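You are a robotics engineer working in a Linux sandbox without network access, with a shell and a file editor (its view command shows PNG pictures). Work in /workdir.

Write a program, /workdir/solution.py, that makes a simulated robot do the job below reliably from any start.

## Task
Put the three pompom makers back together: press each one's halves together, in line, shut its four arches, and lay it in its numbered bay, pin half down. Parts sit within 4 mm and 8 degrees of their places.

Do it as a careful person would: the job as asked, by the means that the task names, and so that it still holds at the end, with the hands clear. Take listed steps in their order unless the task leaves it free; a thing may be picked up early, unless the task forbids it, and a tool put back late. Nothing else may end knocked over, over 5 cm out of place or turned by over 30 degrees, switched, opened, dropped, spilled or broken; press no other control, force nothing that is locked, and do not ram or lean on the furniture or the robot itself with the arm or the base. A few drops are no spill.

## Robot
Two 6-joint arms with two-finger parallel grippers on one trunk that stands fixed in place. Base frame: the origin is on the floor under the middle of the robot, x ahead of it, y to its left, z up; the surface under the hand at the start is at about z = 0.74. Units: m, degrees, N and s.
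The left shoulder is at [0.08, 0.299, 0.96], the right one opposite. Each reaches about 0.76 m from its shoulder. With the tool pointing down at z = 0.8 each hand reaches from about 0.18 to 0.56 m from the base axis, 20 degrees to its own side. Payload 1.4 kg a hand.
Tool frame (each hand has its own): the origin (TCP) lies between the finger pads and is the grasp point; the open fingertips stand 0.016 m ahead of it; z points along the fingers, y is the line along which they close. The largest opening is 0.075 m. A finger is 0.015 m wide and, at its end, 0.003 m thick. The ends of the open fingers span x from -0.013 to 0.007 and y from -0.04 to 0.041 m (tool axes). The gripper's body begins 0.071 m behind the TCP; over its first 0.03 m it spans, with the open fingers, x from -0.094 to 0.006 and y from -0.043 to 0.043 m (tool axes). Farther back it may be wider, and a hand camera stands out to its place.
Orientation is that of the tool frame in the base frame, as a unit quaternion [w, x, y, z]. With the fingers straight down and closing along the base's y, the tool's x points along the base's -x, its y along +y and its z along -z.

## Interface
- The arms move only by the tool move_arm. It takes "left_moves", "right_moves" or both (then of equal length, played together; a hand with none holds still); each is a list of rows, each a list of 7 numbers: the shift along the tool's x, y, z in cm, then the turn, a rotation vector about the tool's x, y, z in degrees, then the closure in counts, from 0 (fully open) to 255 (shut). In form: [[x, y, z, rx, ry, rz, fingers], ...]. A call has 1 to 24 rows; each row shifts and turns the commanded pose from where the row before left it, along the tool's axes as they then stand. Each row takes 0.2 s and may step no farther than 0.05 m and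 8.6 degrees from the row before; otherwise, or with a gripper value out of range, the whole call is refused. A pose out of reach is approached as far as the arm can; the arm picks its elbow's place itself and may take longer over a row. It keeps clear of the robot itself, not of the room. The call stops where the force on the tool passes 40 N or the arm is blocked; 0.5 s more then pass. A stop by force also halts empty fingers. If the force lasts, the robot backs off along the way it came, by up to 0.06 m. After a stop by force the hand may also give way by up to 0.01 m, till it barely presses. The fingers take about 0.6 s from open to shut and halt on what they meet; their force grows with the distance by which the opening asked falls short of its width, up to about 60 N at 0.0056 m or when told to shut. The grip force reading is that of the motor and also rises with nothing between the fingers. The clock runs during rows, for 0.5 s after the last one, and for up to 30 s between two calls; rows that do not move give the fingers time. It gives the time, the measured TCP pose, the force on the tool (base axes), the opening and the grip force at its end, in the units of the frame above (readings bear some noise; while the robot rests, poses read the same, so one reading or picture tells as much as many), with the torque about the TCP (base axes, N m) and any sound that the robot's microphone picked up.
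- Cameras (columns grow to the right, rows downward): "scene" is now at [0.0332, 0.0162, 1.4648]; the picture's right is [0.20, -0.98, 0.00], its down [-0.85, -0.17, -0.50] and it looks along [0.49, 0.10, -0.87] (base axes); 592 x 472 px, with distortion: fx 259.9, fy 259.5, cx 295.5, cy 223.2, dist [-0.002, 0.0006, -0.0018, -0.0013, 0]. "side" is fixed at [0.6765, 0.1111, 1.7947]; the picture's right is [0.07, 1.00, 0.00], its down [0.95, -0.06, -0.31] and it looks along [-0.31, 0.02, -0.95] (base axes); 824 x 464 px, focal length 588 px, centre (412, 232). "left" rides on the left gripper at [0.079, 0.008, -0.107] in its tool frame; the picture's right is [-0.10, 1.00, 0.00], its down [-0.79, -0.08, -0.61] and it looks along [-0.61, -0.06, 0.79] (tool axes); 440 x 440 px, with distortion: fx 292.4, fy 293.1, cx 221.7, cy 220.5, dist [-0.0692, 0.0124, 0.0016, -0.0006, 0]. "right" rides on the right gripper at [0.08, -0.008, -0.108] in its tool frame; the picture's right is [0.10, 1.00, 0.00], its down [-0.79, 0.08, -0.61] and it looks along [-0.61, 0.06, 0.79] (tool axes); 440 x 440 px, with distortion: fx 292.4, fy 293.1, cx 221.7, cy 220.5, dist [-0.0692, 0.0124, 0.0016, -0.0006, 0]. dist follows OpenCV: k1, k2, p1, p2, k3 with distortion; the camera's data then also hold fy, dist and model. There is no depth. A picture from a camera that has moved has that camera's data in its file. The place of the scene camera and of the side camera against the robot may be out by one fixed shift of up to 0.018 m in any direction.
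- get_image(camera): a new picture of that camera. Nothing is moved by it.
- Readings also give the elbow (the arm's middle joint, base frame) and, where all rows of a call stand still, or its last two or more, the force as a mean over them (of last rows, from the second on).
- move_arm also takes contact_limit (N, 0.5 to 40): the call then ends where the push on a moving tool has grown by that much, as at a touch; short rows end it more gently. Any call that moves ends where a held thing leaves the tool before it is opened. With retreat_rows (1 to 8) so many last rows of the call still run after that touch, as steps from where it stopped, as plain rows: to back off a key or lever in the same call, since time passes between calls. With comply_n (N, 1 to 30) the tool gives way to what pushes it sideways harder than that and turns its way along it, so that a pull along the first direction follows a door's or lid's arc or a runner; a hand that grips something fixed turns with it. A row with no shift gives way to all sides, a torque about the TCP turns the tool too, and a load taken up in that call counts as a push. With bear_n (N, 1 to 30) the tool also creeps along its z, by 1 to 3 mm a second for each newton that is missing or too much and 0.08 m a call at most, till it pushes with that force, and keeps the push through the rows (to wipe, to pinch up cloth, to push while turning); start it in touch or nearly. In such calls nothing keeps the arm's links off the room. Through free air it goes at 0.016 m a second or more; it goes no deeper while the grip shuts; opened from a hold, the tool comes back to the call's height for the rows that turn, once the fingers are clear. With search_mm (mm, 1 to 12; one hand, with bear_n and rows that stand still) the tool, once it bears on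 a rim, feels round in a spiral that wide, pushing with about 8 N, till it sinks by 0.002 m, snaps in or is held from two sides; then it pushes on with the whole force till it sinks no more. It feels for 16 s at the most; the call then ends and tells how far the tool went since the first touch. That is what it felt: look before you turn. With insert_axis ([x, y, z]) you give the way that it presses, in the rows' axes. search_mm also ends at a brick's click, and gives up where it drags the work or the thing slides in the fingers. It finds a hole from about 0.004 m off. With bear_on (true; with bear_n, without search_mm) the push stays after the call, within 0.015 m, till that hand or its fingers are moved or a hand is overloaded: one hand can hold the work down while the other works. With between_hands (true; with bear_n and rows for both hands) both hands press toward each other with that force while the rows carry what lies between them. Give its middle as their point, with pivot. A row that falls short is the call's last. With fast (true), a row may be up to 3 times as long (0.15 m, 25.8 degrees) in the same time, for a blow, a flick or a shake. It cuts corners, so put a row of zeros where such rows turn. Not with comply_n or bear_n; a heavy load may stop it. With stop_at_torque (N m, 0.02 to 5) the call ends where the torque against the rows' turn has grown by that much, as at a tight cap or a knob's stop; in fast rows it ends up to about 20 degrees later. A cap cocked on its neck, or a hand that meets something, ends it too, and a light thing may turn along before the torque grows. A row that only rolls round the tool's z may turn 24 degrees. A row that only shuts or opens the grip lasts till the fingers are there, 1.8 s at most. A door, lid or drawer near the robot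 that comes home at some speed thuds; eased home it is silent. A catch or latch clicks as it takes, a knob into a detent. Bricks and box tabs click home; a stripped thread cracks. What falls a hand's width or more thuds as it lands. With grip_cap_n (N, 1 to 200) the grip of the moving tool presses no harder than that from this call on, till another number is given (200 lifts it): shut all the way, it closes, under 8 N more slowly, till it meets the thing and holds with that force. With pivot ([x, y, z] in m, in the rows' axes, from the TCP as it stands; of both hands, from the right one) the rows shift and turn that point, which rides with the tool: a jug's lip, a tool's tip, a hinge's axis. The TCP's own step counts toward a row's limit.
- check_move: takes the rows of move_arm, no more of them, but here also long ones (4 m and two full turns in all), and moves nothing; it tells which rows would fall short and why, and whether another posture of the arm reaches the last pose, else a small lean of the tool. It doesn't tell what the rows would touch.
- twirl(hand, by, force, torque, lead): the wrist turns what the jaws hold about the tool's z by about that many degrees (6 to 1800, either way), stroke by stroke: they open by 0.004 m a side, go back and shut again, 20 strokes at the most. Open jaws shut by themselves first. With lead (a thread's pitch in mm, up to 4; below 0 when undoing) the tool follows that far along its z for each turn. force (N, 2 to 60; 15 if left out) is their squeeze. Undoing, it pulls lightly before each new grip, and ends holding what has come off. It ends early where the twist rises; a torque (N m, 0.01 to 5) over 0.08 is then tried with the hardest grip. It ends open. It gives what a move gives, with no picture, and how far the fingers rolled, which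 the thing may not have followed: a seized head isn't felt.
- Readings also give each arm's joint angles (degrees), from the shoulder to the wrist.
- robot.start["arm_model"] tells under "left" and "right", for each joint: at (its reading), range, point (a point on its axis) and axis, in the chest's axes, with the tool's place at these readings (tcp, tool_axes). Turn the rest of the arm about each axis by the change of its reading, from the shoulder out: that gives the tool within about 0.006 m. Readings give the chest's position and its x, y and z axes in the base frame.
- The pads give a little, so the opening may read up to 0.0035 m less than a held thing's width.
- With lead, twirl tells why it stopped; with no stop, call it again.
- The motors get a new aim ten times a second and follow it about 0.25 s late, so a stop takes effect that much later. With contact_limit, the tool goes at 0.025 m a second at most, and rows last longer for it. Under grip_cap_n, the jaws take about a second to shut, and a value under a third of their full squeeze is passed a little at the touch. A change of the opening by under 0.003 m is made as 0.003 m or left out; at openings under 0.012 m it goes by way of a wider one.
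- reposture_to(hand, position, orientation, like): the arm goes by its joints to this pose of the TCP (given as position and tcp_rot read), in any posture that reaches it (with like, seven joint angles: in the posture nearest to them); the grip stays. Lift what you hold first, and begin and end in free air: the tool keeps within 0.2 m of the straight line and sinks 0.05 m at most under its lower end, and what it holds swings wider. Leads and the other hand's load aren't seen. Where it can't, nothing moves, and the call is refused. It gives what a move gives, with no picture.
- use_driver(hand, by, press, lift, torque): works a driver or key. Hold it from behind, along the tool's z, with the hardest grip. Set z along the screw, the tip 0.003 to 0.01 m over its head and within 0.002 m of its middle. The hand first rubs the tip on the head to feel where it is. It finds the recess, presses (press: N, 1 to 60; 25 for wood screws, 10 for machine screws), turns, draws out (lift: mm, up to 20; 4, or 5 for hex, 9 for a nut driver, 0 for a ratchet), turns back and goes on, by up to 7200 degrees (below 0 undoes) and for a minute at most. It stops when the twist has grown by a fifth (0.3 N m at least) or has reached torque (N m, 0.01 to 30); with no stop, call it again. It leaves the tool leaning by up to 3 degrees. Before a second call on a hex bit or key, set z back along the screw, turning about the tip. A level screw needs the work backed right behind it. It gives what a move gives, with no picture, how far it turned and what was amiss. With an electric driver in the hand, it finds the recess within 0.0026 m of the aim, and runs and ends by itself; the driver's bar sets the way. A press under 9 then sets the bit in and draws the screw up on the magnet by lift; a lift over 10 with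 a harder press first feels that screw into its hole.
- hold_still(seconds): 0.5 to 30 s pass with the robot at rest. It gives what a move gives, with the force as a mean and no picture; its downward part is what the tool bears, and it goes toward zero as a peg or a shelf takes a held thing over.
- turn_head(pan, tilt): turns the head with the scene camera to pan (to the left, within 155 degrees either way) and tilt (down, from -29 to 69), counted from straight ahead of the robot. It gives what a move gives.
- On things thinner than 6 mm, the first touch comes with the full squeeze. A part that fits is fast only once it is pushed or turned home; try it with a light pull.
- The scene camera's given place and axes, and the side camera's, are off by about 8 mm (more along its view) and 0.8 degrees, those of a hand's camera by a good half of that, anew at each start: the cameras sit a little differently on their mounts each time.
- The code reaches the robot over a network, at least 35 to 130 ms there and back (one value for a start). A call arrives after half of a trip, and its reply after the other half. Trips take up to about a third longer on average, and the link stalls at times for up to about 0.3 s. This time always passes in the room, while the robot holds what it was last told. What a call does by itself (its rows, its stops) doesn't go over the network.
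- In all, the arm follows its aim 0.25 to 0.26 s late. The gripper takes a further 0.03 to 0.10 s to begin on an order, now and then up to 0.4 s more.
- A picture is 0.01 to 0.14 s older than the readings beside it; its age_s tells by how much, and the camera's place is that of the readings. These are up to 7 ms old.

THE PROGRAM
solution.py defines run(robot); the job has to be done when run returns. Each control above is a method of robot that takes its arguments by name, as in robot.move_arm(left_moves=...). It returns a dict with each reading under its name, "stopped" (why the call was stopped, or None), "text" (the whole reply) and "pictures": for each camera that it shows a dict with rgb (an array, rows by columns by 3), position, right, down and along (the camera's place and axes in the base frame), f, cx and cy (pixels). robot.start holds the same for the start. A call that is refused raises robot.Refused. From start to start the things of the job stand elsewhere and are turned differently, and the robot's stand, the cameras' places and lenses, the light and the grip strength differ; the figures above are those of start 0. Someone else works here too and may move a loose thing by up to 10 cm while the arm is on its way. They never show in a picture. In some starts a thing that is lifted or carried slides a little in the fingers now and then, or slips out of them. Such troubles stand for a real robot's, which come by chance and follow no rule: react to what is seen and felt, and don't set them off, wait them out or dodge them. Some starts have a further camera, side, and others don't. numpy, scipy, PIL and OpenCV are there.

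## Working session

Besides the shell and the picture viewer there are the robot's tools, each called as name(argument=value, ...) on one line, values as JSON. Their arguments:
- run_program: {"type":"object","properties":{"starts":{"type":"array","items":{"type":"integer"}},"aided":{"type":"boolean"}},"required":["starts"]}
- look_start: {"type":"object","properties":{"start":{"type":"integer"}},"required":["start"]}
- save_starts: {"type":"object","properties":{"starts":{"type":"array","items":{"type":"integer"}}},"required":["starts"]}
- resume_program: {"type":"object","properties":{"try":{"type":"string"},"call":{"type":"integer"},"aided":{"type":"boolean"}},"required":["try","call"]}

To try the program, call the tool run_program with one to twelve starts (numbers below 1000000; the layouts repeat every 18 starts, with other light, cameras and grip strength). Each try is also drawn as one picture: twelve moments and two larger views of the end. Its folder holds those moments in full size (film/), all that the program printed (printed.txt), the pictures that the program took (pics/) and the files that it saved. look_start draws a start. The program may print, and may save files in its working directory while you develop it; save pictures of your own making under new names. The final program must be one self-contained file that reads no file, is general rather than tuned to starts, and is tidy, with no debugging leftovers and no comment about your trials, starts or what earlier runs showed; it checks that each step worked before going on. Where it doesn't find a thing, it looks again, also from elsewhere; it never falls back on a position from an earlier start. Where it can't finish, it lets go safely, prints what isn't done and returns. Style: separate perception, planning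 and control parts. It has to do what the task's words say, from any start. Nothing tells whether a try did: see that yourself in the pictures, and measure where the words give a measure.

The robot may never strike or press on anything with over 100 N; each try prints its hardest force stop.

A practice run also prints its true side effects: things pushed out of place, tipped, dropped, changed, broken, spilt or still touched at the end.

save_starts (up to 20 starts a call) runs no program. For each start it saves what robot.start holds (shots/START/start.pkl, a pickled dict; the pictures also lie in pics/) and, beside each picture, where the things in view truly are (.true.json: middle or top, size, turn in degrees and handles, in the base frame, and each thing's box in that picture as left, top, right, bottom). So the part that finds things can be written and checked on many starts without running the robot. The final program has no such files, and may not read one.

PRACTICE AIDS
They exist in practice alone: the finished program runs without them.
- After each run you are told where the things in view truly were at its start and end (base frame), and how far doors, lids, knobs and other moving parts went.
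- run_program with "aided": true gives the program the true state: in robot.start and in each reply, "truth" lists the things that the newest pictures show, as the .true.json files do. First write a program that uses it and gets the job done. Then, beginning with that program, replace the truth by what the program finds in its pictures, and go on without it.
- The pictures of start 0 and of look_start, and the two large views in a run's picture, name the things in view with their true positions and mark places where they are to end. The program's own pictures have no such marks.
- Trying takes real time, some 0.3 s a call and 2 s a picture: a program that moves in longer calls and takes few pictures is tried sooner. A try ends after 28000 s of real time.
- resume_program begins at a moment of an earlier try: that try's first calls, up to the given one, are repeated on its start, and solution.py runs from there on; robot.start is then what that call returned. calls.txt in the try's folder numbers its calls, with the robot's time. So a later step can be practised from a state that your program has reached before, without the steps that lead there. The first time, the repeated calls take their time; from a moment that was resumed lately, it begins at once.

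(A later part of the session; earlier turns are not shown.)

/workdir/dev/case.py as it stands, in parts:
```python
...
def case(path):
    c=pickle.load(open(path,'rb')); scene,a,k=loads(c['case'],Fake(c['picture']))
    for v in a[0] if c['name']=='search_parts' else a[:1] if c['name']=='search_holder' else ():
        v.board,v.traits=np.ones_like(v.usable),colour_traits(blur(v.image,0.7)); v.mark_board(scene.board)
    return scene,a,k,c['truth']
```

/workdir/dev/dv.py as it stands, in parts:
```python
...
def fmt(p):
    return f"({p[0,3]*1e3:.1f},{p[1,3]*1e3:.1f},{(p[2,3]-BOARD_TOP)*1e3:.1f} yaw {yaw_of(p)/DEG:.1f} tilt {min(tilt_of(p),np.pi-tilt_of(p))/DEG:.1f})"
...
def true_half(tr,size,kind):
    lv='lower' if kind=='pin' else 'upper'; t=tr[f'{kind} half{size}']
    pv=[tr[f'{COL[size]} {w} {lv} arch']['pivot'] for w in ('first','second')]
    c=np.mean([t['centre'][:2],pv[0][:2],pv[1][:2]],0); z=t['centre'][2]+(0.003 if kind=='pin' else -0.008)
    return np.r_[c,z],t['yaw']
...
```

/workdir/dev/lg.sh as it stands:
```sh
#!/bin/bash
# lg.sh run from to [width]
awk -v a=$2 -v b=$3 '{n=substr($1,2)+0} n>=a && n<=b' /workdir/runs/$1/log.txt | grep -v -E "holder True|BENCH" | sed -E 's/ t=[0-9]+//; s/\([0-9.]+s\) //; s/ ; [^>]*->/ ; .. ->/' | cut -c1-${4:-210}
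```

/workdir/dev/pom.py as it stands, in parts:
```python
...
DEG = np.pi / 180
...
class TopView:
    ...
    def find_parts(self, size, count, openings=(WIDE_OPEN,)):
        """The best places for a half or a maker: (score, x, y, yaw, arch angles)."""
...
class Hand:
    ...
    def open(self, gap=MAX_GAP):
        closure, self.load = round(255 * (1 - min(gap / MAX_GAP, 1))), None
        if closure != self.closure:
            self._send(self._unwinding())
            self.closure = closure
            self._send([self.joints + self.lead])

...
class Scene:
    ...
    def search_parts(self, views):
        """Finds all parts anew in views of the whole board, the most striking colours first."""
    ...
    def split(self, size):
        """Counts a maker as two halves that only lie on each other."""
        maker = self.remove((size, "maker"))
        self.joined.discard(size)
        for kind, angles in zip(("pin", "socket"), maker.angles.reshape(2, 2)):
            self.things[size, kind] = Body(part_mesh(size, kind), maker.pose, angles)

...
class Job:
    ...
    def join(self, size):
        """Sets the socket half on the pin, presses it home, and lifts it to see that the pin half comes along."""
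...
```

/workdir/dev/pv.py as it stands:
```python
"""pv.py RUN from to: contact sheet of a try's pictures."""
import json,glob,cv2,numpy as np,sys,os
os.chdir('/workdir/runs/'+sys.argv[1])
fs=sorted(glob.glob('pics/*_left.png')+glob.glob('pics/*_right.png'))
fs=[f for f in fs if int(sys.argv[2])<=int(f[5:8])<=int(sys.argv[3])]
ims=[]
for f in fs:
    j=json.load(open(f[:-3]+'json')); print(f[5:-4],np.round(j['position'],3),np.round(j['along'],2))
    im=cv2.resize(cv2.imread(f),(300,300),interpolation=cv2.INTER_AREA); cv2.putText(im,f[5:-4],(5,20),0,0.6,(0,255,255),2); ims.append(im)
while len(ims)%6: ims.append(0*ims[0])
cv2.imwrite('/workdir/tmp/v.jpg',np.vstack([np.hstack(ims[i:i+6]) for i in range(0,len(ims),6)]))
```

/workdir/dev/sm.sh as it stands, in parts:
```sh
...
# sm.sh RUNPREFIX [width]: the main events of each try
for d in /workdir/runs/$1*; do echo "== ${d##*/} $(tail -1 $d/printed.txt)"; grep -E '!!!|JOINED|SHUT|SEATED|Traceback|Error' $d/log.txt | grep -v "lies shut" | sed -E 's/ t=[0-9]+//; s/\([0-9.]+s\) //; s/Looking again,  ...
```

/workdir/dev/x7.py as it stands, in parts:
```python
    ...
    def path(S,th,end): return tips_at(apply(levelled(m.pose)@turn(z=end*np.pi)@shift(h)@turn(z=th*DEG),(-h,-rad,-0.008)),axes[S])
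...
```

```bash
cd /workdir; grep -E "BENCH" runs/054_start1103/log.txt | cut -c1-200; grep -h "SHUT" runs/0[3-5]*/log.txt | cut -c1-100 | awk '{print $0}' | sed -E 's/ t=[0-9]+//' | grep -v "\[0.0, 0.0, 0.0, 0.0\]" | head -80
```

```text
#24 t=47 BENCH 38 (1.1s) 3.7 (296.5,35.0,16.0 yaw -85.0 tilt 0.0) ()
#24 t=47 BENCH 48 (1.0s) 6.3 (296.5,-90.0,16.0 yaw -85.0 tilt 0.0) ((48, 'socket'),)
#24 t=47 BENCH 58 (1.0s) 7.9 (321.5,-140.0,16.0 yaw -40.0 tilt 0.0) ((48, 'socket'),)
#173 t=341 BENCH 38 (0.7s) 3.4 (309.0,110.0,16.0 yaw -85.0 tilt 0.0) ()
#173 t=341 BENCH 48 (1.0s) 6.9 (296.5,85.0,16.0 yaw -85.0 tilt 0.0) ((38, 'maker'),)
#173 t=341 BENCH 58 (0.8s) 8.7 (359.0,-190.0,16.0 yaw -40.0 tilt 0.0) ((58, 'socket'), (48, 'socket'))
#288 t=561 BENCH 48 (0.8s) 5.0 (296.5,85.0,16.0 yaw -85.0 tilt 0.0) ()
#288 t=561 BENCH 58 (0.8s) 6.5 (321.5,-140.0,16.0 yaw -40.0 tilt 0.0) ((48, 'socket'),)
#334 t=658 BENCH 48 (0.7s) 3.0 (297.0,86.7,17.1 yaw -85.2 tilt 0.0) ()
#334 t=658 BENCH 58 (0.9s) 7.8 (334.0,-165.0,16.0 yaw -40.0 tilt 0.0) ((58, 'socket'), (48, 'socket'))
#433 t=877 BENCH 48 (0.8s) 5.1 (334.0,-140.0,16.0 yaw -40.0 tilt 0.0) ((58, 'socket'),)
#433 t=877 BENCH 58 (0.9s) 6.0 (334.0,-165.0,16.0 yaw -40.0 tilt 0.0) ((58, 'socket'),)
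#607 t=1198 BENCH 48 (1.1s) 3.2 (334.0,-140.0,16.0 yaw -40.0 tilt 0.0) ()
#648 t=1285 BENCH 48 (1.0s) 3.4 (321.5,-140.0,16.0 yaw -40.0 tilt 0.0) ()
#692 t=1376 BENCH 48 (1.1s) 3.7 (321.5,-140.0,16.0 yaw -40.0 tilt 0.0) ()
#141 SHUT 38 (61.1s) [0.0, 0.0, 0.0, 4.0]
#322 SHUT 48 (52.9s) [0.0, 0.0, 5.3, 0.0]
#534 SHUT 58 (54.3s) [0.0, 0.0, 4.6, 0.0]
#163 SHUT 48 (132.9s) [0.0, 2.7, 0.0, 0.0]
#333 SHUT 58 (54.6s) [0.0, 2.5, 0.0, 3.9]
#525 SHUT 38 (85.4s) [9.8, 0.0, 4.8, 7.9]
#151 SHUT 38 (126.0s) [0.0, 10.8, 0.0, 0.0]
#372 SHUT 48 (85.6s) [0.0, 0.0, 3.0, 0.0]
#576 SHUT 58 (55.6s) [2.7, 0.0, 2.9, 0.0]
#167 SHUT 48 (59.4s) [0.0, 0.0, 2.6, 0.0]
#323 SHUT 38 (51.1s) [8.2, 0.0, 7.4, 3.2]
#135 SHUT 58 (62.8s) [0.0, 0.0, 0.0, 3.0]
#323 SHUT 48 (54.4s) [0.0, 0.0, 3.8, 0.0]
#509 SHUT 38 (91.8s) [8.5, 0.0, 4.8, 3.5]
#122 SHUT 38 (85.8s) [10.3, 0.0, 6.0, 2.9]
#310 SHUT 48 (53.8s) [3.2, 0.0, 0.0, 2.6]
#448 SHUT 58 (57.7s) [0.0, 4.2, 0.0, 2.7]
#107 SHUT 48 (58.6s) [4.1, 0.0, 0.0, 0.0]
#248 SHUT 38 (70.1s) [7.2, 0.0, 3.1, 4.1]
#403 SHUT 58 (61.7s) [3.2, 0.0, 0.0, 0.0]
#103 SHUT 38 (64.5s) [0.0, 0.0, 3.7, 0.0]
#252 SHUT 48 (72.8s) [0.0, 0.0, 0.0, 2.8]
#389 SHUT 58 (64.5s) [-0.0, 4.9, 0.0, 0.0]
#158 SHUT 38 (77.6s) [13.3, 0.0, 0.0, 7.4]
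#298 SHUT 48 (67.0s) [0.0, 0.0, 0.0, 4.4]
#459 SHUT 58 (68.4s) [0.0, 2.8, 0.0, 2.6]
#134 SHUT 48 (69.7s) [0.0, 4.3, 3.2, 0.0]
#301 SHUT 38 (72.5s) [7.8, 0.0, 0.0, 0.0]
#466 SHUT 58 (71.0s) [0.0, 4.1, 0.0, 0.0]
#116 SHUT 38 (94.0s) [6.8, 0.0, 3.2, 0.0]
#287 SHUT 48 (70.9s) [3.8, 0.0, 0.0, 3.2]
#118 SHUT 38 (58.1s) [10.0, 0.0, 10.7, 0.0]
#403 SHUT 58 (61.5s) [5.0, 0.0, 0.0, 0.0]
#458 SHUT 58 (74.0s) [0.0, 3.8, 0.0, 0.0]
#145 SHUT 38 (74.7s) [9.3, 0.0, 4.3, 9.1]
#313 SHUT 48 (80.4s) [0.0, 0.0, 0.0, 2.5]
#496 SHUT 58 (74.1s) [3.2, 0.0, 0.0, 0.0]
#130 SHUT 48 (75.0s) [0.0, 2.9, 0.0, 0.0]
#688 SHUT 58 (61.3s) [0.0, 4.0, 0.0, 0.0]
#151 SHUT 38 (76.9s) [7.3, 0.0, 0.0, 0.0]
#301 SHUT 48 (77.5s) [0.0, 0.0, 0.0, 2.6]
#448 SHUT 58 (78.1s) [0.0, 3.8, 0.0, 0.0]
#143 SHUT 38 (149.4s) [0.0, 11.7, 9.8, 0.0]
#459 SHUT 58 (71.1s) [-0.0, 3.0, 0.0, 0.0]
#97 SHUT 38 (63.3s) [0.0, 12.0, 9.6, 0.0]
#279 SHUT 48 (58.3s) [5.0, -0.0, -0.0, 0.0]
#450 SHUT 58 (71.5s) [4.7, 0.0, 0.0, 0.0]
#116 SHUT 38 (64.4s) [0.0, 11.9, 9.3, 0.0]
#431 SHUT 58 (66.4s) [0.0, 3.9, 0.0, 0.0]
#90 SHUT 38 FAILED (20.5s) [173.6, 168.3, 162.6, 171.1]
#251 SHUT 48 FAILED (73.4s) [153.4, 179.9, 0.0, 146.5]
#403 SHUT 48 (76.6s) [0.0, -0.0, -0.0, 0.0]
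#644 SHUT 58 (68.9s) [0.0, 2.7, 0.0, 0.0]
#109 SHUT 38 (62.9s) [0.0, 8.6, 0.0, 6.3]
#373 SHUT 48 (65.6s) [0.0, 3.1, 0.0, 0.0]
#539 SHUT 58 (73.5s) [-0.0, 2.9, 0.0, 0.0]
#280 SHUT 48 (73.4s) [0.0, 0.0, 2.6, 0.0]
#125 SHUT 38 (71.0s) [11.7, 0.0, 9.1, 0.0]
#460 SHUT 58 (67.7s) [4.4, 0.0, 0.0, 0.0]
#310 SHUT 48 (50.2s) [0.0, -0.0, 0.0, 0.0]
#485 SHUT 58 (60.5s) [0.0, -0.0, 0.0, 0.0]
#122 SHUT 38 (64.7s) [0.0, 7.1, 3.1, 0.0]
#271 SHUT 48 (57.7s) [4.5, 0.0, 0.0, 0.0]
#430 SHUT 58 (64.7s) [0.0, 4.4, 0.0, 0.0]
#145 SHUT 38 (61.1s) [9.4, 0.0, 9.2, 0.0]
#466 SHUT 58 (66.9s) [0.0, 4.9, 0.0, 0.0]
#151 SHUT 38 (136.2s) [0.0, 7.1, 0.0, 0.0]
#331 SHUT 48 (80.9s) [0.0, 3.5, 0.0, 0.0]
#489 SHUT 58 (74.4s) [4.1, 0.0, 0.0, 0.0]
#600 SHUT 58 (63.4s) [4.9, -0.0, 0.0, 0.0]
#152 SHUT 38 (78.8s) [10.5, 0.0, 0.0, 8.7]
#301 SHUT 48 (54.4s) [0.0, 4.4, 0.0, 0.0]
#461 SHUT 58 (55.5s) [3.6, 0.0, 0.0, 2.6]
#146 SHUT 38 (112.1s) [12.1, 0.0, 15.2, 0.0]
#328 SHUT 48 (54.0s) [3.2, 0.0, 0.0, 0.0]
#490 SHUT 58 (64.4s) [0.0, 3.7, 0.0, 0.0]
#469 SHUT 38 (57.2s) [8.7, 0.0, 0.0, 7.1]
#130 SHUT 38 (60.0s) [5.7, 0.0, 0.0, 0.0]
#298 SHUT 48 (60.1s) [4.4, 0.0, 0.0, 0.0]
#107 SHUT 38 (57.7s) [0.0, 8.2, 0.0, 3.2]
```

```bash
cd /workdir; grep -n "^39[0-2] \|^40[6-8] \|^38[0-2] " runs/054_start1103/calls_full.txt | cut -c1-900 | head -20; head -c 600 runs/054_start1103/calls_full.txt; grep -n "Rec" dev/dv.py; sed -n '/^class Rec/,/^def /p' dev/dv.py
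```

```text
#1 move_arm {'left_moves': 14} stopped=None
   clock: 3.4
left_position: [0.23, 0.46, 0.9479]
left_tcp_rot: [-0.001, -0.294, 0.956, -0.001]
left_contact_force: [-0.2, -1.3, 0.0]
left_torque: [0.0, 0.04, 0.03]
left_finger_gap: 0.0749
left_grip_force: 0.0
left_joint angles: [-41.9, 1.8, 0.0, 110.1, 68.3, 89.9, -7.6]
left_elbow: [0.081, 0.3191, 1.2239]
right_position: [0.291, -0.4174, 0.9945]
right_tcp_rot: [-0.003, 0.002, 1.0, -0.005]
right_contact_force: [-0.4, -0.4, 0.0]
right_torque: [0.0, 0.01, 0.0]
right_finger_gap: 0.0749
right_grip_force: 0.1
right_joint angles: [-22.7, 6.0, 0.0, 95.1, 798:class Rec:
41:    def persistent_id(s,o): return 'robot' if isinstance(o,Rec) else MESHES.get(id(o))
class Rec:
    def __init__(s,robot,verbose=False):
        s._r=robot; s.start=robot.start; s.Refused=robot.Refused; s.n=0; s.last=robot.start; s.truth={}; s.f=open('calls_full.txt','w'); s.note(robot.start)
    def note(s,rep):
        if isinstance(rep,dict):
            for t in rep.get('truth',None) or []:
                k=t['name']+(str(int(round(t['size'][0]*1000-31))) if 'half' in t['name'] else '')
                s.truth[k]=t
    def __getattr__(s,name):
        f=getattr(s._r,name)
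        def call(**kw):
            rep=f(**kw); s.n+=1; s.note(rep)
            if name!='get_image': s.last=rep
            else: s.picture=rep
            o={k:(len(v) if k.endswith('moves') else v) for k,v in kw.items()}
            txt=rep.get('text','')
            s.f.write(f"#{s.n} {name} {o} stopped={rep.get('stopped')}\n   {txt if name!='get_image' else ''}\n"); s.f.flush()
            if rep.get('stopped'): print('  !! call',s.n,'stopped:',rep['stopped'])
            return rep
        return call
def fmt(p):
```

```bash
cd /workdir; python - <<'E'
import re
t=open('runs/054_start1103/calls_full.txt').read()
bl=re.split(r'(?m)^(?=#\d+ )',t)
for b in bl:
    m=re.match(r'#(\d+) ',b)
    if m and int(m.group(1)) in (388,389,390,391,392,405,406,407,408):
        L=[l for l in b.split('\n') if l.startswith('#') or l.startswith('right_pos') or l.startswith('right_joint') or l.startswith('right_con') or l.startswith('left_pos') or ':' not in l or 'reach' in l or 'heard' in l or 'short' in l]
        print('\n'.join(x[:300] for x in L if x.strip()))
E
python dev/pv.py 054_start1103 395 425; python - <<'E'
import cv2,numpy as np
ims=[cv2.imread(f'/workdir/runs/054_start1103/o{n}.jpg') for n in ('395','397','399','411','612','620')]
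ims=[cv2.resize(i,(520,520)) for i in ims]
cv2.imwrite('/workdir/tmp/v2.jpg',np.vstack([np.hstack(ims[:3]),np.hstack(ims[3:])]))
E
```

```text
#388 move_arm {'right_moves': 4} stopped=None
left_position: [0.3115, 0.0843, 0.7946]
right_position: [0.3742, 0.0342, 0.814]
right_contact_force: [-6.8, -1.4, 0.9]
right_joint angles: [31.7, 42.6, 0.0, 96.9, 21.3, 57.5, 53.7]
#389 move_arm {'right_moves': 5} stopped=None
left_position: [0.3116, 0.0843, 0.7946]
right_position: [0.3743, 0.0348, 0.7754]
right_contact_force: [-3.0, -1.6, 2.7]
right_joint angles: [31.7, 48.0, 0.0, 97.7, 15.2, 57.5, 53.8]
#390 move_arm {'right_moves': 20} stopped=None
left_position: [0.3117, 0.0843, 0.7945]
right_position: [0.2775, 0.06, 0.777]
right_contact_force: [-2.1, -4.0, 3.4]
right_joint angles: [42.9, 38.5, 0.0, 118.1, -1.3, 61.1, 66.1]
#391 move_arm {'right_moves': 8} stopped=None
left_position: [0.3128, 0.087, 0.7942]
right_position: [0.2806, 0.0637, 0.7776]
right_contact_force: [-6.1, -6.7, 8.0]
right_joint angles: [42.7, 40.6, 0.0, 112.3, 6.8, 60.2, 66.0]
#392 move_arm {'right_moves': 14} stopped=None
left_position: [0.3128, 0.0874, 0.7945]
right_position: [0.322, 0.0406, 0.8456]
right_contact_force: [-3.9, -1.8, 0.9]
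right_joint angles: [36.5, 31.2, 0.0, 109.0, 17.7, 58.9, 59.5]
#405 move_arm {'right_moves': 5} stopped=None
left_position: [0.3135, 0.0878, 0.7951]
right_position: [0.374, 0.0444, 0.7728]
right_contact_force: [-2.5, -1.1, 1.8]
right_joint angles: [32.7, 50.9, 0.0, 92.3, 19.5, 56.6, 50.6]
#406 move_arm {'right_moves': 20} stopped=None
left_position: [0.3137, 0.0879, 0.795]
right_position: [0.2767, 0.0626, 0.7743]
right_contact_force: [-4.7, -6.7, 4.1]
right_joint angles: [43.0, 40.1, 0.0, 114.9, 2.2, 59.9, 62.5]
#407 move_arm {'right_moves': 8} stopped=None
left_position: [0.3155, 0.0919, 0.7949]
right_position: [0.2804, 0.0675, 0.7761]
right_contact_force: [-6.2, -9.7, 6.9]
right_joint angles: [43.0, 42.6, 0.0, 108.4, 11.1, 59.2, 62.8]
#408 move_arm {'right_moves': 15} stopped=None
left_position: [0.3152, 0.0919, 0.7951]
right_position: [0.3209, 0.0442, 0.8435]
right_contact_force: [-4.7, -2.2, -0.4]
right_joint angles: [36.9, 33.3, 0.0, 105.3, 21.6, 58.3, 56.2]
395_right [0.338 0.008 0.917] [-0.22  0.59 -0.78]
400_right [0.338 0.006 0.911] [-0.21  0.59 -0.78]
405_right [ 0.29  -0.034  0.949] [-0.22  0.58 -0.78]
406_right [ 0.29  -0.034  0.948] [-0.22  0.58 -0.78]
415_right [0.34  0.007 0.946] [-0.23  0.59 -0.78]
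419_right [ 0.25  -0.014  0.946] [ 0.55  0.4  -0.73]
422_left [0.274 0.199 0.931] [ 0.45 -0.6  -0.66]
```

View /workdir/tmp/v2.jpg

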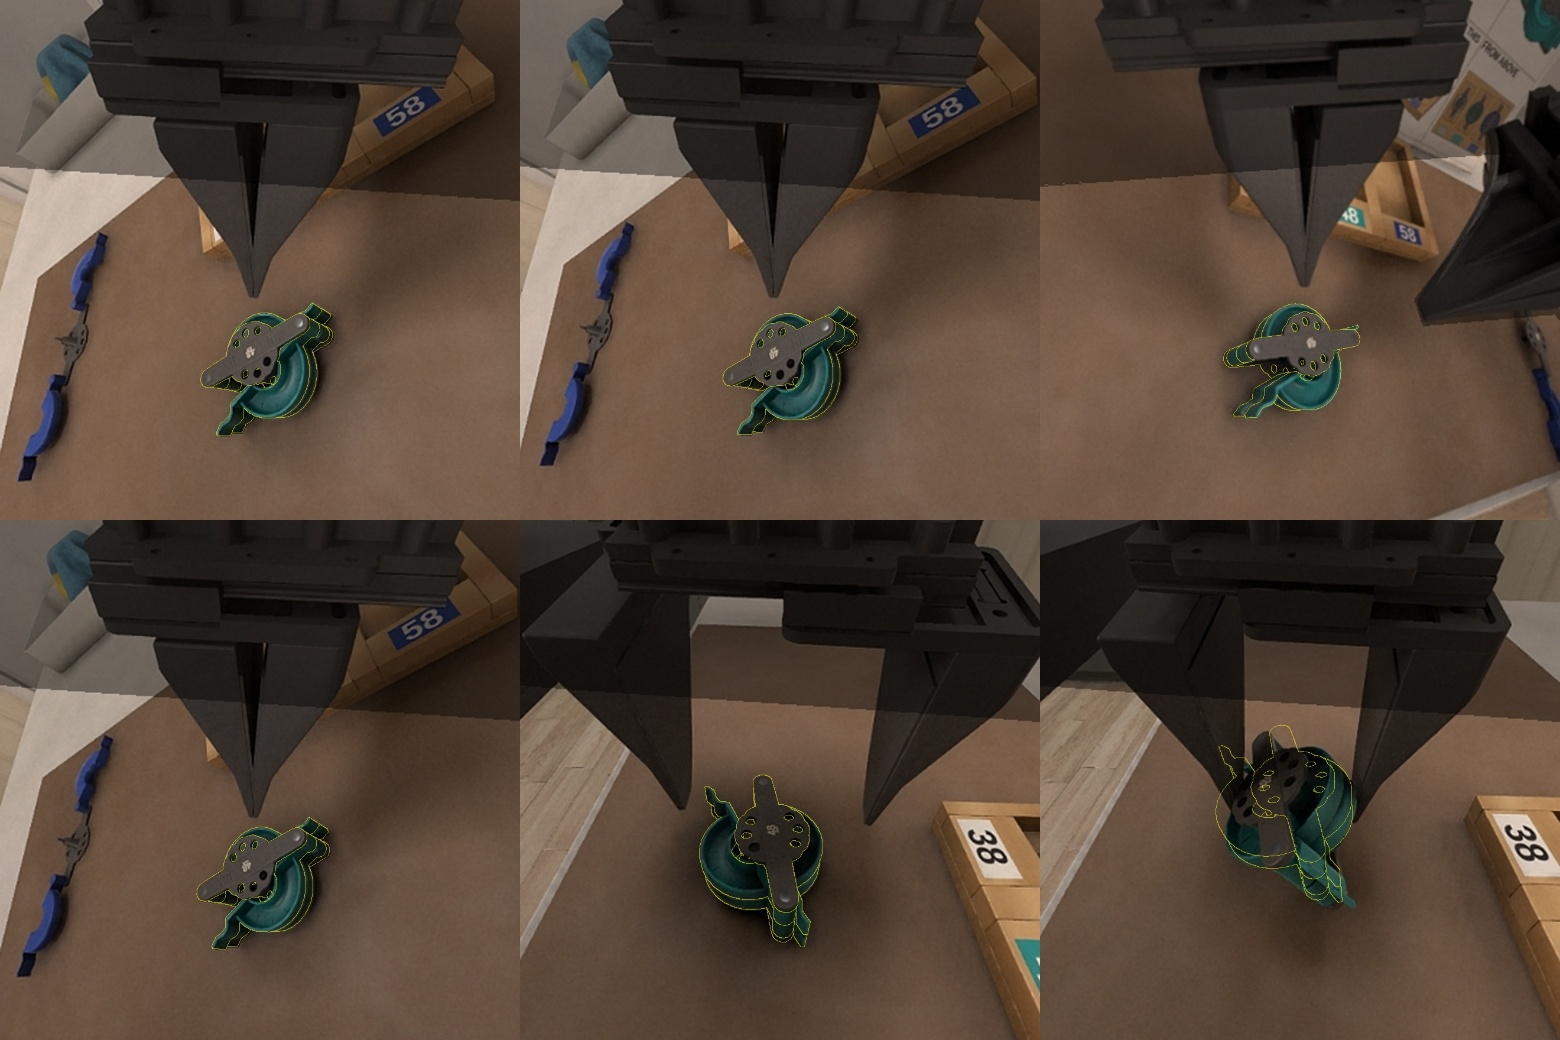

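```bash
cd /workdir; dev/lg.sh 054_start1104 20 100 200 | head -70; cat dev/case.py
```

```text
#23 SURVEY 93 fits [0.84, 0.84, 0.92, 0.94, 0.86, 0.91, 0.79, 0.8, 0.82, 0.82, 0.78, 0.78, 0.83, 0.84, 0.88, 0.96, 0.89, 0.0, 0.08, 0.09, 0.11, 0.0, 0.0, 0.05, 0.12, 0.17, 0.09, 0.11, 0.14, 0.03, 0.0,
#23     H (537.3,-89.4,-0.2 yaw -1.3 tilt 0.2) [] lm4 chi 0.5/0.4 err [ 7.34 -6.39 -0.22] -1 tt0
#23     p58 (509.9,237.4,16.3 yaw 96.0 tilt 0.7) [168. 170.] lm1 chi 1.2/0.0 err [ 7.86 -2.58  0.3 ] -1 tt0
#23     s58 (510.7,-341.2,0.8 yaw 172.2 tilt 0.9) [169. 170.] lm1 chi 1.0/0.0 err [ 5.74 -3.22  0.78] -1 tt0
#23     p48 (373.0,353.9,16.4 yaw 90.8 tilt 1.0) [169. 170.] lm1 chi 1.3/0.0 err [12.04 -0.08  0.4 ] -1 tt0
#23     s48 (482.3,-253.6,-3.7 yaw 165.8 tilt 1.3) [170. 167.] lm1 chi 1.5/0.0 err [ 7.28 -8.6  -3.66] -0 tt0
#23     p38 (400.2,65.8,12.3 yaw 160.6 tilt 0.4) [167. 172.] lm1 chi 1.5/0.0 err [12.18 -4.2  -3.68] -1 tt0
#23 !!! Looking again, because not all parts were found.
#43 SURVEY 89 fits [0.93, 0.92, 0.91, 0.9, 0.96, 0.96, 0.88, 0.01, 0.08, 0.08, 0.12, 0.31, 0.3, 0.5, 0.49, 0.15, 0.11, 0.12, 0.15, 0.02, 0.03, 0.14, 0.13, 0.47, 0.42, 0.69, 0.7, 0.06, 0.08, 0.05, 0.17
#43     H (537.2,-86.6,0.4 yaw -0.9 tilt 0.1) [] lm8 chi 0.3/0.7 err [ 7.23 -3.57  0.4 ] -1 tt0
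#43     p58 (509.0,238.3,17.0 yaw 96.5 tilt 0.5) [168. 170.] lm2 chi 0.9/0.1 err [ 6.95 -1.72  1.02] -0 tt0
#43     s58 (510.9,-338.9,1.3 yaw 172.6 tilt 1.2) [169. 170.] lm2 chi 1.1/0.3 err [ 5.92 -0.89  1.29] -0 tt0
#43     p48 (370.5,354.0,16.5 yaw 91.6 tilt 0.8) [168. 170.] lm2 chi 1.0/0.1 err [ 9.5  -0.02  0.52] -0 tt0
#43     s48 (482.1,-248.4,-1.9 yaw 165.5 tilt 0.2) [170. 168.] lm2 chi 0.8/0.2 err [ 7.06 -3.42 -1.95] -0 tt0
#43     p38 (399.9,67.9,11.0 yaw 161.6 tilt 0.7) [167. 171.] lm2 chi 2.0/0.3 err [11.91 -2.09 -5.03] -0 tt0
#43     s38 (426.9,515.6,-0.1 yaw 1.1 tilt 6.8) [176. 160.] -- err [ 78.89 988.56  -0.11] 80 tt0
#43 ROUTE p38 left cost 0.1 pitch 0 head 100 True (399.9,67.9,11.0 yaw 161.6 tilt 0.7) -> (368.5,29.0,16.0 yaw 110.0 tilt 0.0)
#46  locate l p38 0.94[-4.2 0.4 4.4 | 0.1 0.9 -0.6] -> (397.1,68.5,15.9 yaw 161.0 tilt 0.4) [168. 171.] lm3 chi 0.7/0.4 err [ 9.15 -1.49 -0.05] -1 tt0
#48  locate l p38 0.93[0.2 -0.7 -0.0 | -0.6 -0.0 0.1] -> (397.0,68.5,16.0 yaw 161.1 tilt 0.6) [168. 172.] lm4 chi 1.1/0.4 err [ 9.03 -1.54  0.  ] -1 tt0
#52  shut l gap 8.1
#54  load l p38 0.89[0.3 0.1 0.3 | -0.2 0.1 -0.1] gap 8.1 err [ 9.4  -0.92  1.23] -1 tt1
#56  load l p38 0.91[-0.1 -0.1 -0.1 | 0.0 0.2 0.1] gap 7.8 err [ 9.06 -3.37  1.32] -1 tt0
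#63  locate l p38 0.93[0.4 0.3 0.6 | 0.1 0.7 0.2] -> (371.0,28.4,16.5 yaw 110.3 tilt 0.4) [168. 172.] lm1 chi 0.8/0.0 err [ 9.64 -2.55  0.5 ] -1 tt0
#63 ROUTE s38 left cost 0.5 pitch 10 head -15 True (426.9,515.6,-0.1 yaw 1.1 tilt 6.8) -> (371.0,28.4,16.5 yaw -69.7 tilt 0.0)
#66  locate l s38 FAILED 0.10[15.7 3.3 -27.9 | 5.4 -3.8 2.4] ; .. -> (426.9,515.6,-0.1 yaw 1.1 tilt 6.8) [176. 160.] -- err [ 78.89 988.56  -0.11] 80 tt0
#66 JOINED 38 FAILED [ -13.33 -504.    -16.    -10.  ]
#66 !!! Looking again, because the 38 mm socket half is not where it was.
#84 SURVEY 44 fits [0.94, 0.93, 0.92, 0.88, 0.95, 0.09, 0.0, 0.95, 0.77, 0.76, 0.84, 0.84, 0.11, 0.11, 0.25, 0.23, 0.03, 0.01, 0.18, 0.2, 0.0, 0.07, 0.09, 0.07, 0.0, 0.09, 0.13, 0.17, 0.06, 0.11, 0.01
#84     H (536.3,-87.1,0.5 yaw -0.8 tilt 0.3) [] lm12 chi 0.9/1.0 err [ 6.27 -4.06  0.49] -1 tt0
#84     p58 (508.1,239.2,17.0 yaw 96.2 tilt 0.4) [168. 170.] lm3 chi 0.7/0.3 err [ 6.07 -0.84  0.95] -1 tt0
#84     s58 (512.5,-337.2,-0.0 yaw 172.4 tilt 1.3) [170. 171.] lm3 chi 1.1/0.5 err [ 7.52  0.76 -0.02] -1 tt0
#84     p48 (368.4,354.6,17.3 yaw 91.5 tilt 0.8) [168. 170.] lm3 chi 1.1/0.2 err [7.41 0.55 1.32] -1 tt0
#84     s48 (484.4,-250.0,-3.9 yaw 166.3 tilt 0.9) [170. 167.] lm3 chi 1.4/0.4 err [ 9.36 -5.05 -3.89] 0 tt0
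#84     s38 (358.1,-470.5,-1.5 yaw -79.7 tilt 0.2) [167. 171.] lm1 chi 0.5/0.0 err [10.05  2.49 -1.51] -1 tt0
#84     p38 (369.3,29.8,14.8 yaw 110.3 tilt 0.4) [168. 172.] lm2 chi 0.8/0.3 err [ 8.01 -1.16 -1.16] -1 tt0
#84 ROUTE s38 right cost 0.1 pitch 0 head 30 True (358.1,-470.5,-1.5 yaw -79.7 tilt 0.2) -> (369.3,29.8,14.8 yaw -69.7 tilt 0.0)
#87  locate r s38 0.83[1.6 -1.3 2.4 | 0.1 -1.3 0.2] -> (358.4,-471.4,0.0 yaw -79.4 tilt 1.1) [166. 171.] lm2 chi 1.1/0.2 err [10.41  1.59  0.  ] -0 tt0
#89  locate r s38 0.81[-0.4 -0.0 0.6 | -0.3 -0.1 -0.1] -> (357.7,-471.1,0.2 yaw -79.6 tilt 1.1) [166. 171.] lm3 chi 1.1/0.1 err [9.71 1.86 0.19] -1 tt0
#93  shut r gap 26.6
#95  load r s38 0.78[-0.3 -0.9 0.1 | 1.3 -0.3 1.3] gap 26.6 err [ 9.49  1.91 -0.21] -0 tt1
#98  locate r p38 0.95[-1.4 2.5 3.5 | 0.5 -0.2 0.4] 0.79[-0.1 -0.0 -0.0 | -0.1 0.3 -0.1] -> (367.9,31.5,16.4 yaw -69.3 tilt 0.1) [172. 168.] lm1 chi 0.4/0.0 err [6.6  0.53 0.36] -0 tt0
#100  over [[0.9, 0.79], [0.9, 0.79], [0.75, 0.78]] rel [-0.1 1.9 14.6 | 0.3 -0.8 0.7] true [-0.67  2.   15.    1.  ]
import sys; sys.path.insert(0,'/workdir/dev')
from dv import *
import glob
class Fake:
    def __init__(s,pic): s.pic=pic
    def get_image(s,camera): return s.pic
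def case(path):
    c=pickle.load(open(path,'rb')); scene,a,k=loads(c['case'],Fake(c['picture']))
    for v in a[0] if c['name']=='search_parts' else a[:1] if c['name']=='search_holder' else ():
        v.board,v.traits=np.ones_like(v.usable),colour_traits(blur(v.image,0.7)); v.mark_board(scene.board)
    return scene,a,k,c['truth']
```

View /workdir/runs/054_start1104/s023.jpg

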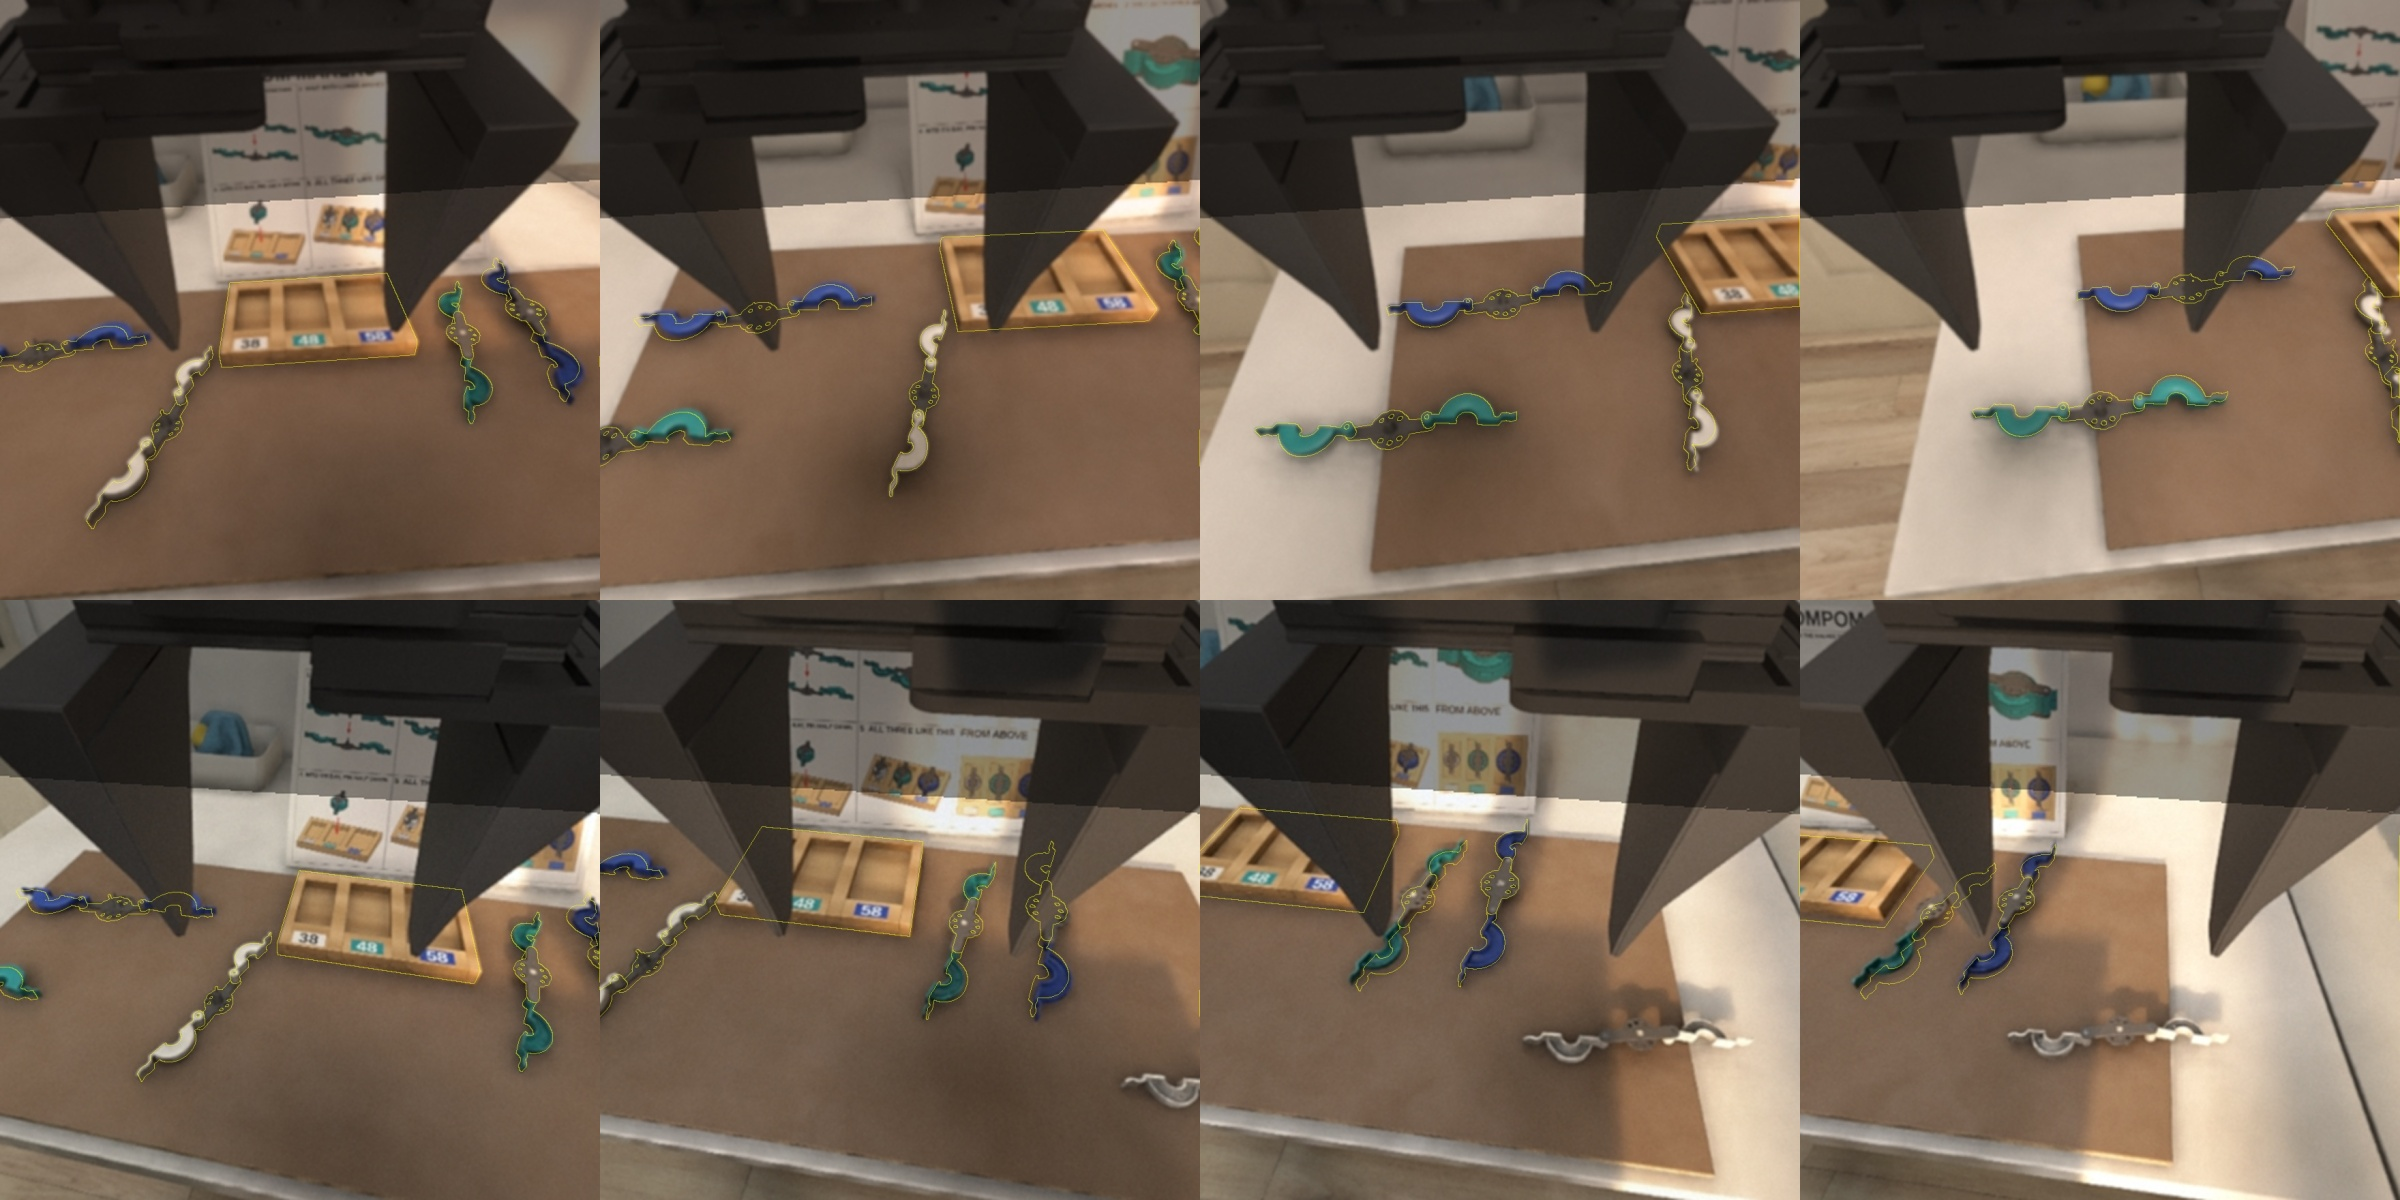

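```bash
cd /workdir; ls dev | tr '\n' ' '; cat > tmp/m1104.py <<'E'
import sys; sys.path.insert(0,'/workdir/dev')
from case import *
for f in sys.argv[1:]:
    scene,a,k,truth=case(f)
    orig=pom.recognise_parts
    def rp(top,size,kinds,openings,taken):
        if size==38:
            c,y=true_half(truth,38,'socket'); print('true',c,y,len(openings))
            for i,(s,x,yy,yaw,ang) in enumerate(top.find_parts(size,30,openings)):
                print('  ',i,round(s,2),round(x,3),round(yy,3),round(yaw/DEG),np.round(np.array(ang)/DEG), '<<<' if np.hypot(x-c[0],yy-c[1])<0.03 else '')
            im=np.hstack([np.dstack([top.colours['white'],top.colours['white'],top.colours['white']])[::-1,::-1].reshape(top.points.shape[0],-1,3)])
            im=np.vstack([top.colours['white'][::-1,::-1],top.colours['grey'][::-1,::-1]])
            cv2.imwrite('tmp/v3.png',cv2.resize(np.uint8(im.clip(0,1)*255),None,fx=2,fy=2))
        return orig(top,size,kinds,openings,taken)
    pom.recognise_parts=rp
    scene.search_parts(*a)
    pom.recognise_parts=orig
    print({n:fmt(b.pose) for n,b in scene.things.items() if n[0]==38})
E
python tmp/m1104.py runs/054_start1104/c023_search_parts.pkl
```

```text
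__pycache__ b1.py b1r.py base.py build.py calib.py calib2.py cam.py case.py cl.py dry.py dv.py e1.py e10.py e11.py e12.py e13.py e14.py e17.py e19.py e2.py e20.py e21.py e3.py e4.py e5.py e6.py e7.py e8.py e9.py ed.py fing.py fing2.py full.py hold.py kin.py lg.sh mont.py plot.py pom.py pv.py records.pkl refine.py reinit.py shape.py sm.sh t1.py t10.py t11.py t12.py t13.py t14.py t15.py t16.py t17.py t18.py t19.py t2.py t2.sh t20.py t21.py t22.py t23.py t24.py t25.py t26.py t27.py t28.py t29.py t30.py t5.py t6.py t7.py t8.py t9.py tr.py vis.py wrapper.py x1.py x10.py x11.py x12.py x13.py x14.py x2.py x3.py x4.py x5.py x6.py x7.py x8.py x9.py x_jit.py true [ 0.35 -0.47  0.75] -79.0 2
   0 0.55 0.398 0.068 160 [169. 169.] 
   1 0.37 0.324 0.518 0 [169. 169.] 
   2 0.35 0.45 0.518 150 [169. 169.] 
   3 0.32 0.392 0.518 175 [169. 169.] 
   4 0.3 0.476 0.518 15 [169. 169.] 
   5 0.29 0.418 0.518 175 [169. 169.] 
   6 0.29 0.57 0.518 15 [169. 169.] 
   7 0.29 0.29 0.518 0 [169. 169.] 
   8 0.25 0.366 0.518 175 [169. 169.] 
   9 0.24 0.576 -0.516 175 [169. 169.] 
   10 0.24 0.512 0.518 175 [169. 169.] 
   11 0.22 0.454 0.046 150 [0. 0.] 
   12 0.22 0.536 -0.518 175 [169. 169.] 
   13 0.21 0.342 -0.416 100 [0. 0.] 
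   14 0.21 0.352 -0.47 100 [169. 169.] <<<
   15 0.21 0.266 0.516 5 [169. 169.] 
   16 0.2 0.344 0.09 150 [0. 0.] 
   17 0.2 0.512 -0.52 0 [169. 169.] 
   18 0.19 0.374 0.07 170 [  0. 169.] 
   19 0.19 0.262 -0.522 10 [169. 169.] 
   20 0.19 0.6 -0.514 5 [169. 169.] 
   21 0.19 0.62 0.03 100 [169.   0.] 
   22 0.17 0.544 0.518 175 [169. 169.] 
   23 0.17 0.488 -0.518 175 [169. 169.] 
   24 0.16 0.614 -0.452 90 [169.   0.] 
   25 0.15 0.614 -0.274 90 [169.   0.] 
   26 0.15 0.602 -0.218 95 [  0. 169.] 
   27 0.15 0.464 -0.52 175 [169. 169.] 
   28 0.15 0.42 0.058 160 [169. 169.] 
   29 0.15 0.318 0.09 155 [  0. 169.] 
true [ 0.35 -0.47  0.75] -79.0 18
   0 0.55 0.398 0.068 160 [170. 170.] 
   1 0.37 0.324 0.518 0 [170. 170.] 
   2 0.35 0.45 0.518 150 [170. 170.] 
   3 0.32 0.392 0.518 5 [170. 170.] 
   4 0.3 0.49 0.518 20 [170. 170.] 
   5 0.29 0.418 0.518 175 [170. 170.] 
   6 0.29 0.568 0.518 15 [170. 170.] 
   7 0.29 0.29 0.518 0 [170. 170.] 
   8 0.27 0.366 0.518 0 [170. 170.] 
   9 0.26 0.516 0.518 15 [170. 170.] 
   10 0.24 0.576 -0.516 175 [170. 170.] 
   11 0.24 0.374 0.066 170 [110. 170.] 
   12 0.22 0.454 0.046 150 [0. 0.] 
   13 0.22 0.268 -0.516 10 [170. 170.] 
   14 0.22 0.538 -0.518 0 [170. 170.] 
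   15 0.22 0.266 0.516 15 [170. 170.] 
   16 0.22 0.356 -0.472 105 [170. 150.] <<<
   17 0.21 0.4 0.044 25 [130.  60.] 
   18 0.21 0.342 -0.416 100 [0. 0.] 
   19 0.2 0.344 0.09 150 [0. 0.] 
   20 0.2 0.512 -0.518 0 [170. 170.] 
   21 0.2 0.62 0.028 105 [160.   0.] 
   22 0.2 0.6 -0.51 15 [170. 170.] 
   23 0.19 0.424 0.028 85 [ 70. 170.] 
   24 0.19 0.542 0.518 15 [170. 170.] 
   25 0.18 0.366 0.106 100 [170.  50.] 
   26 0.18 0.42 0.058 175 [130. 130.] 
   27 0.18 0.392 0.094 45 [170. 100.] 
   28 0.17 0.592 0.516 15 [170. 170.] 
   29 0.17 0.486 -0.518 5 [170. 170.] 
{(38, 'pin'): '(400.2,65.8,12.3 yaw 160.6 tilt 0.4)'}
```

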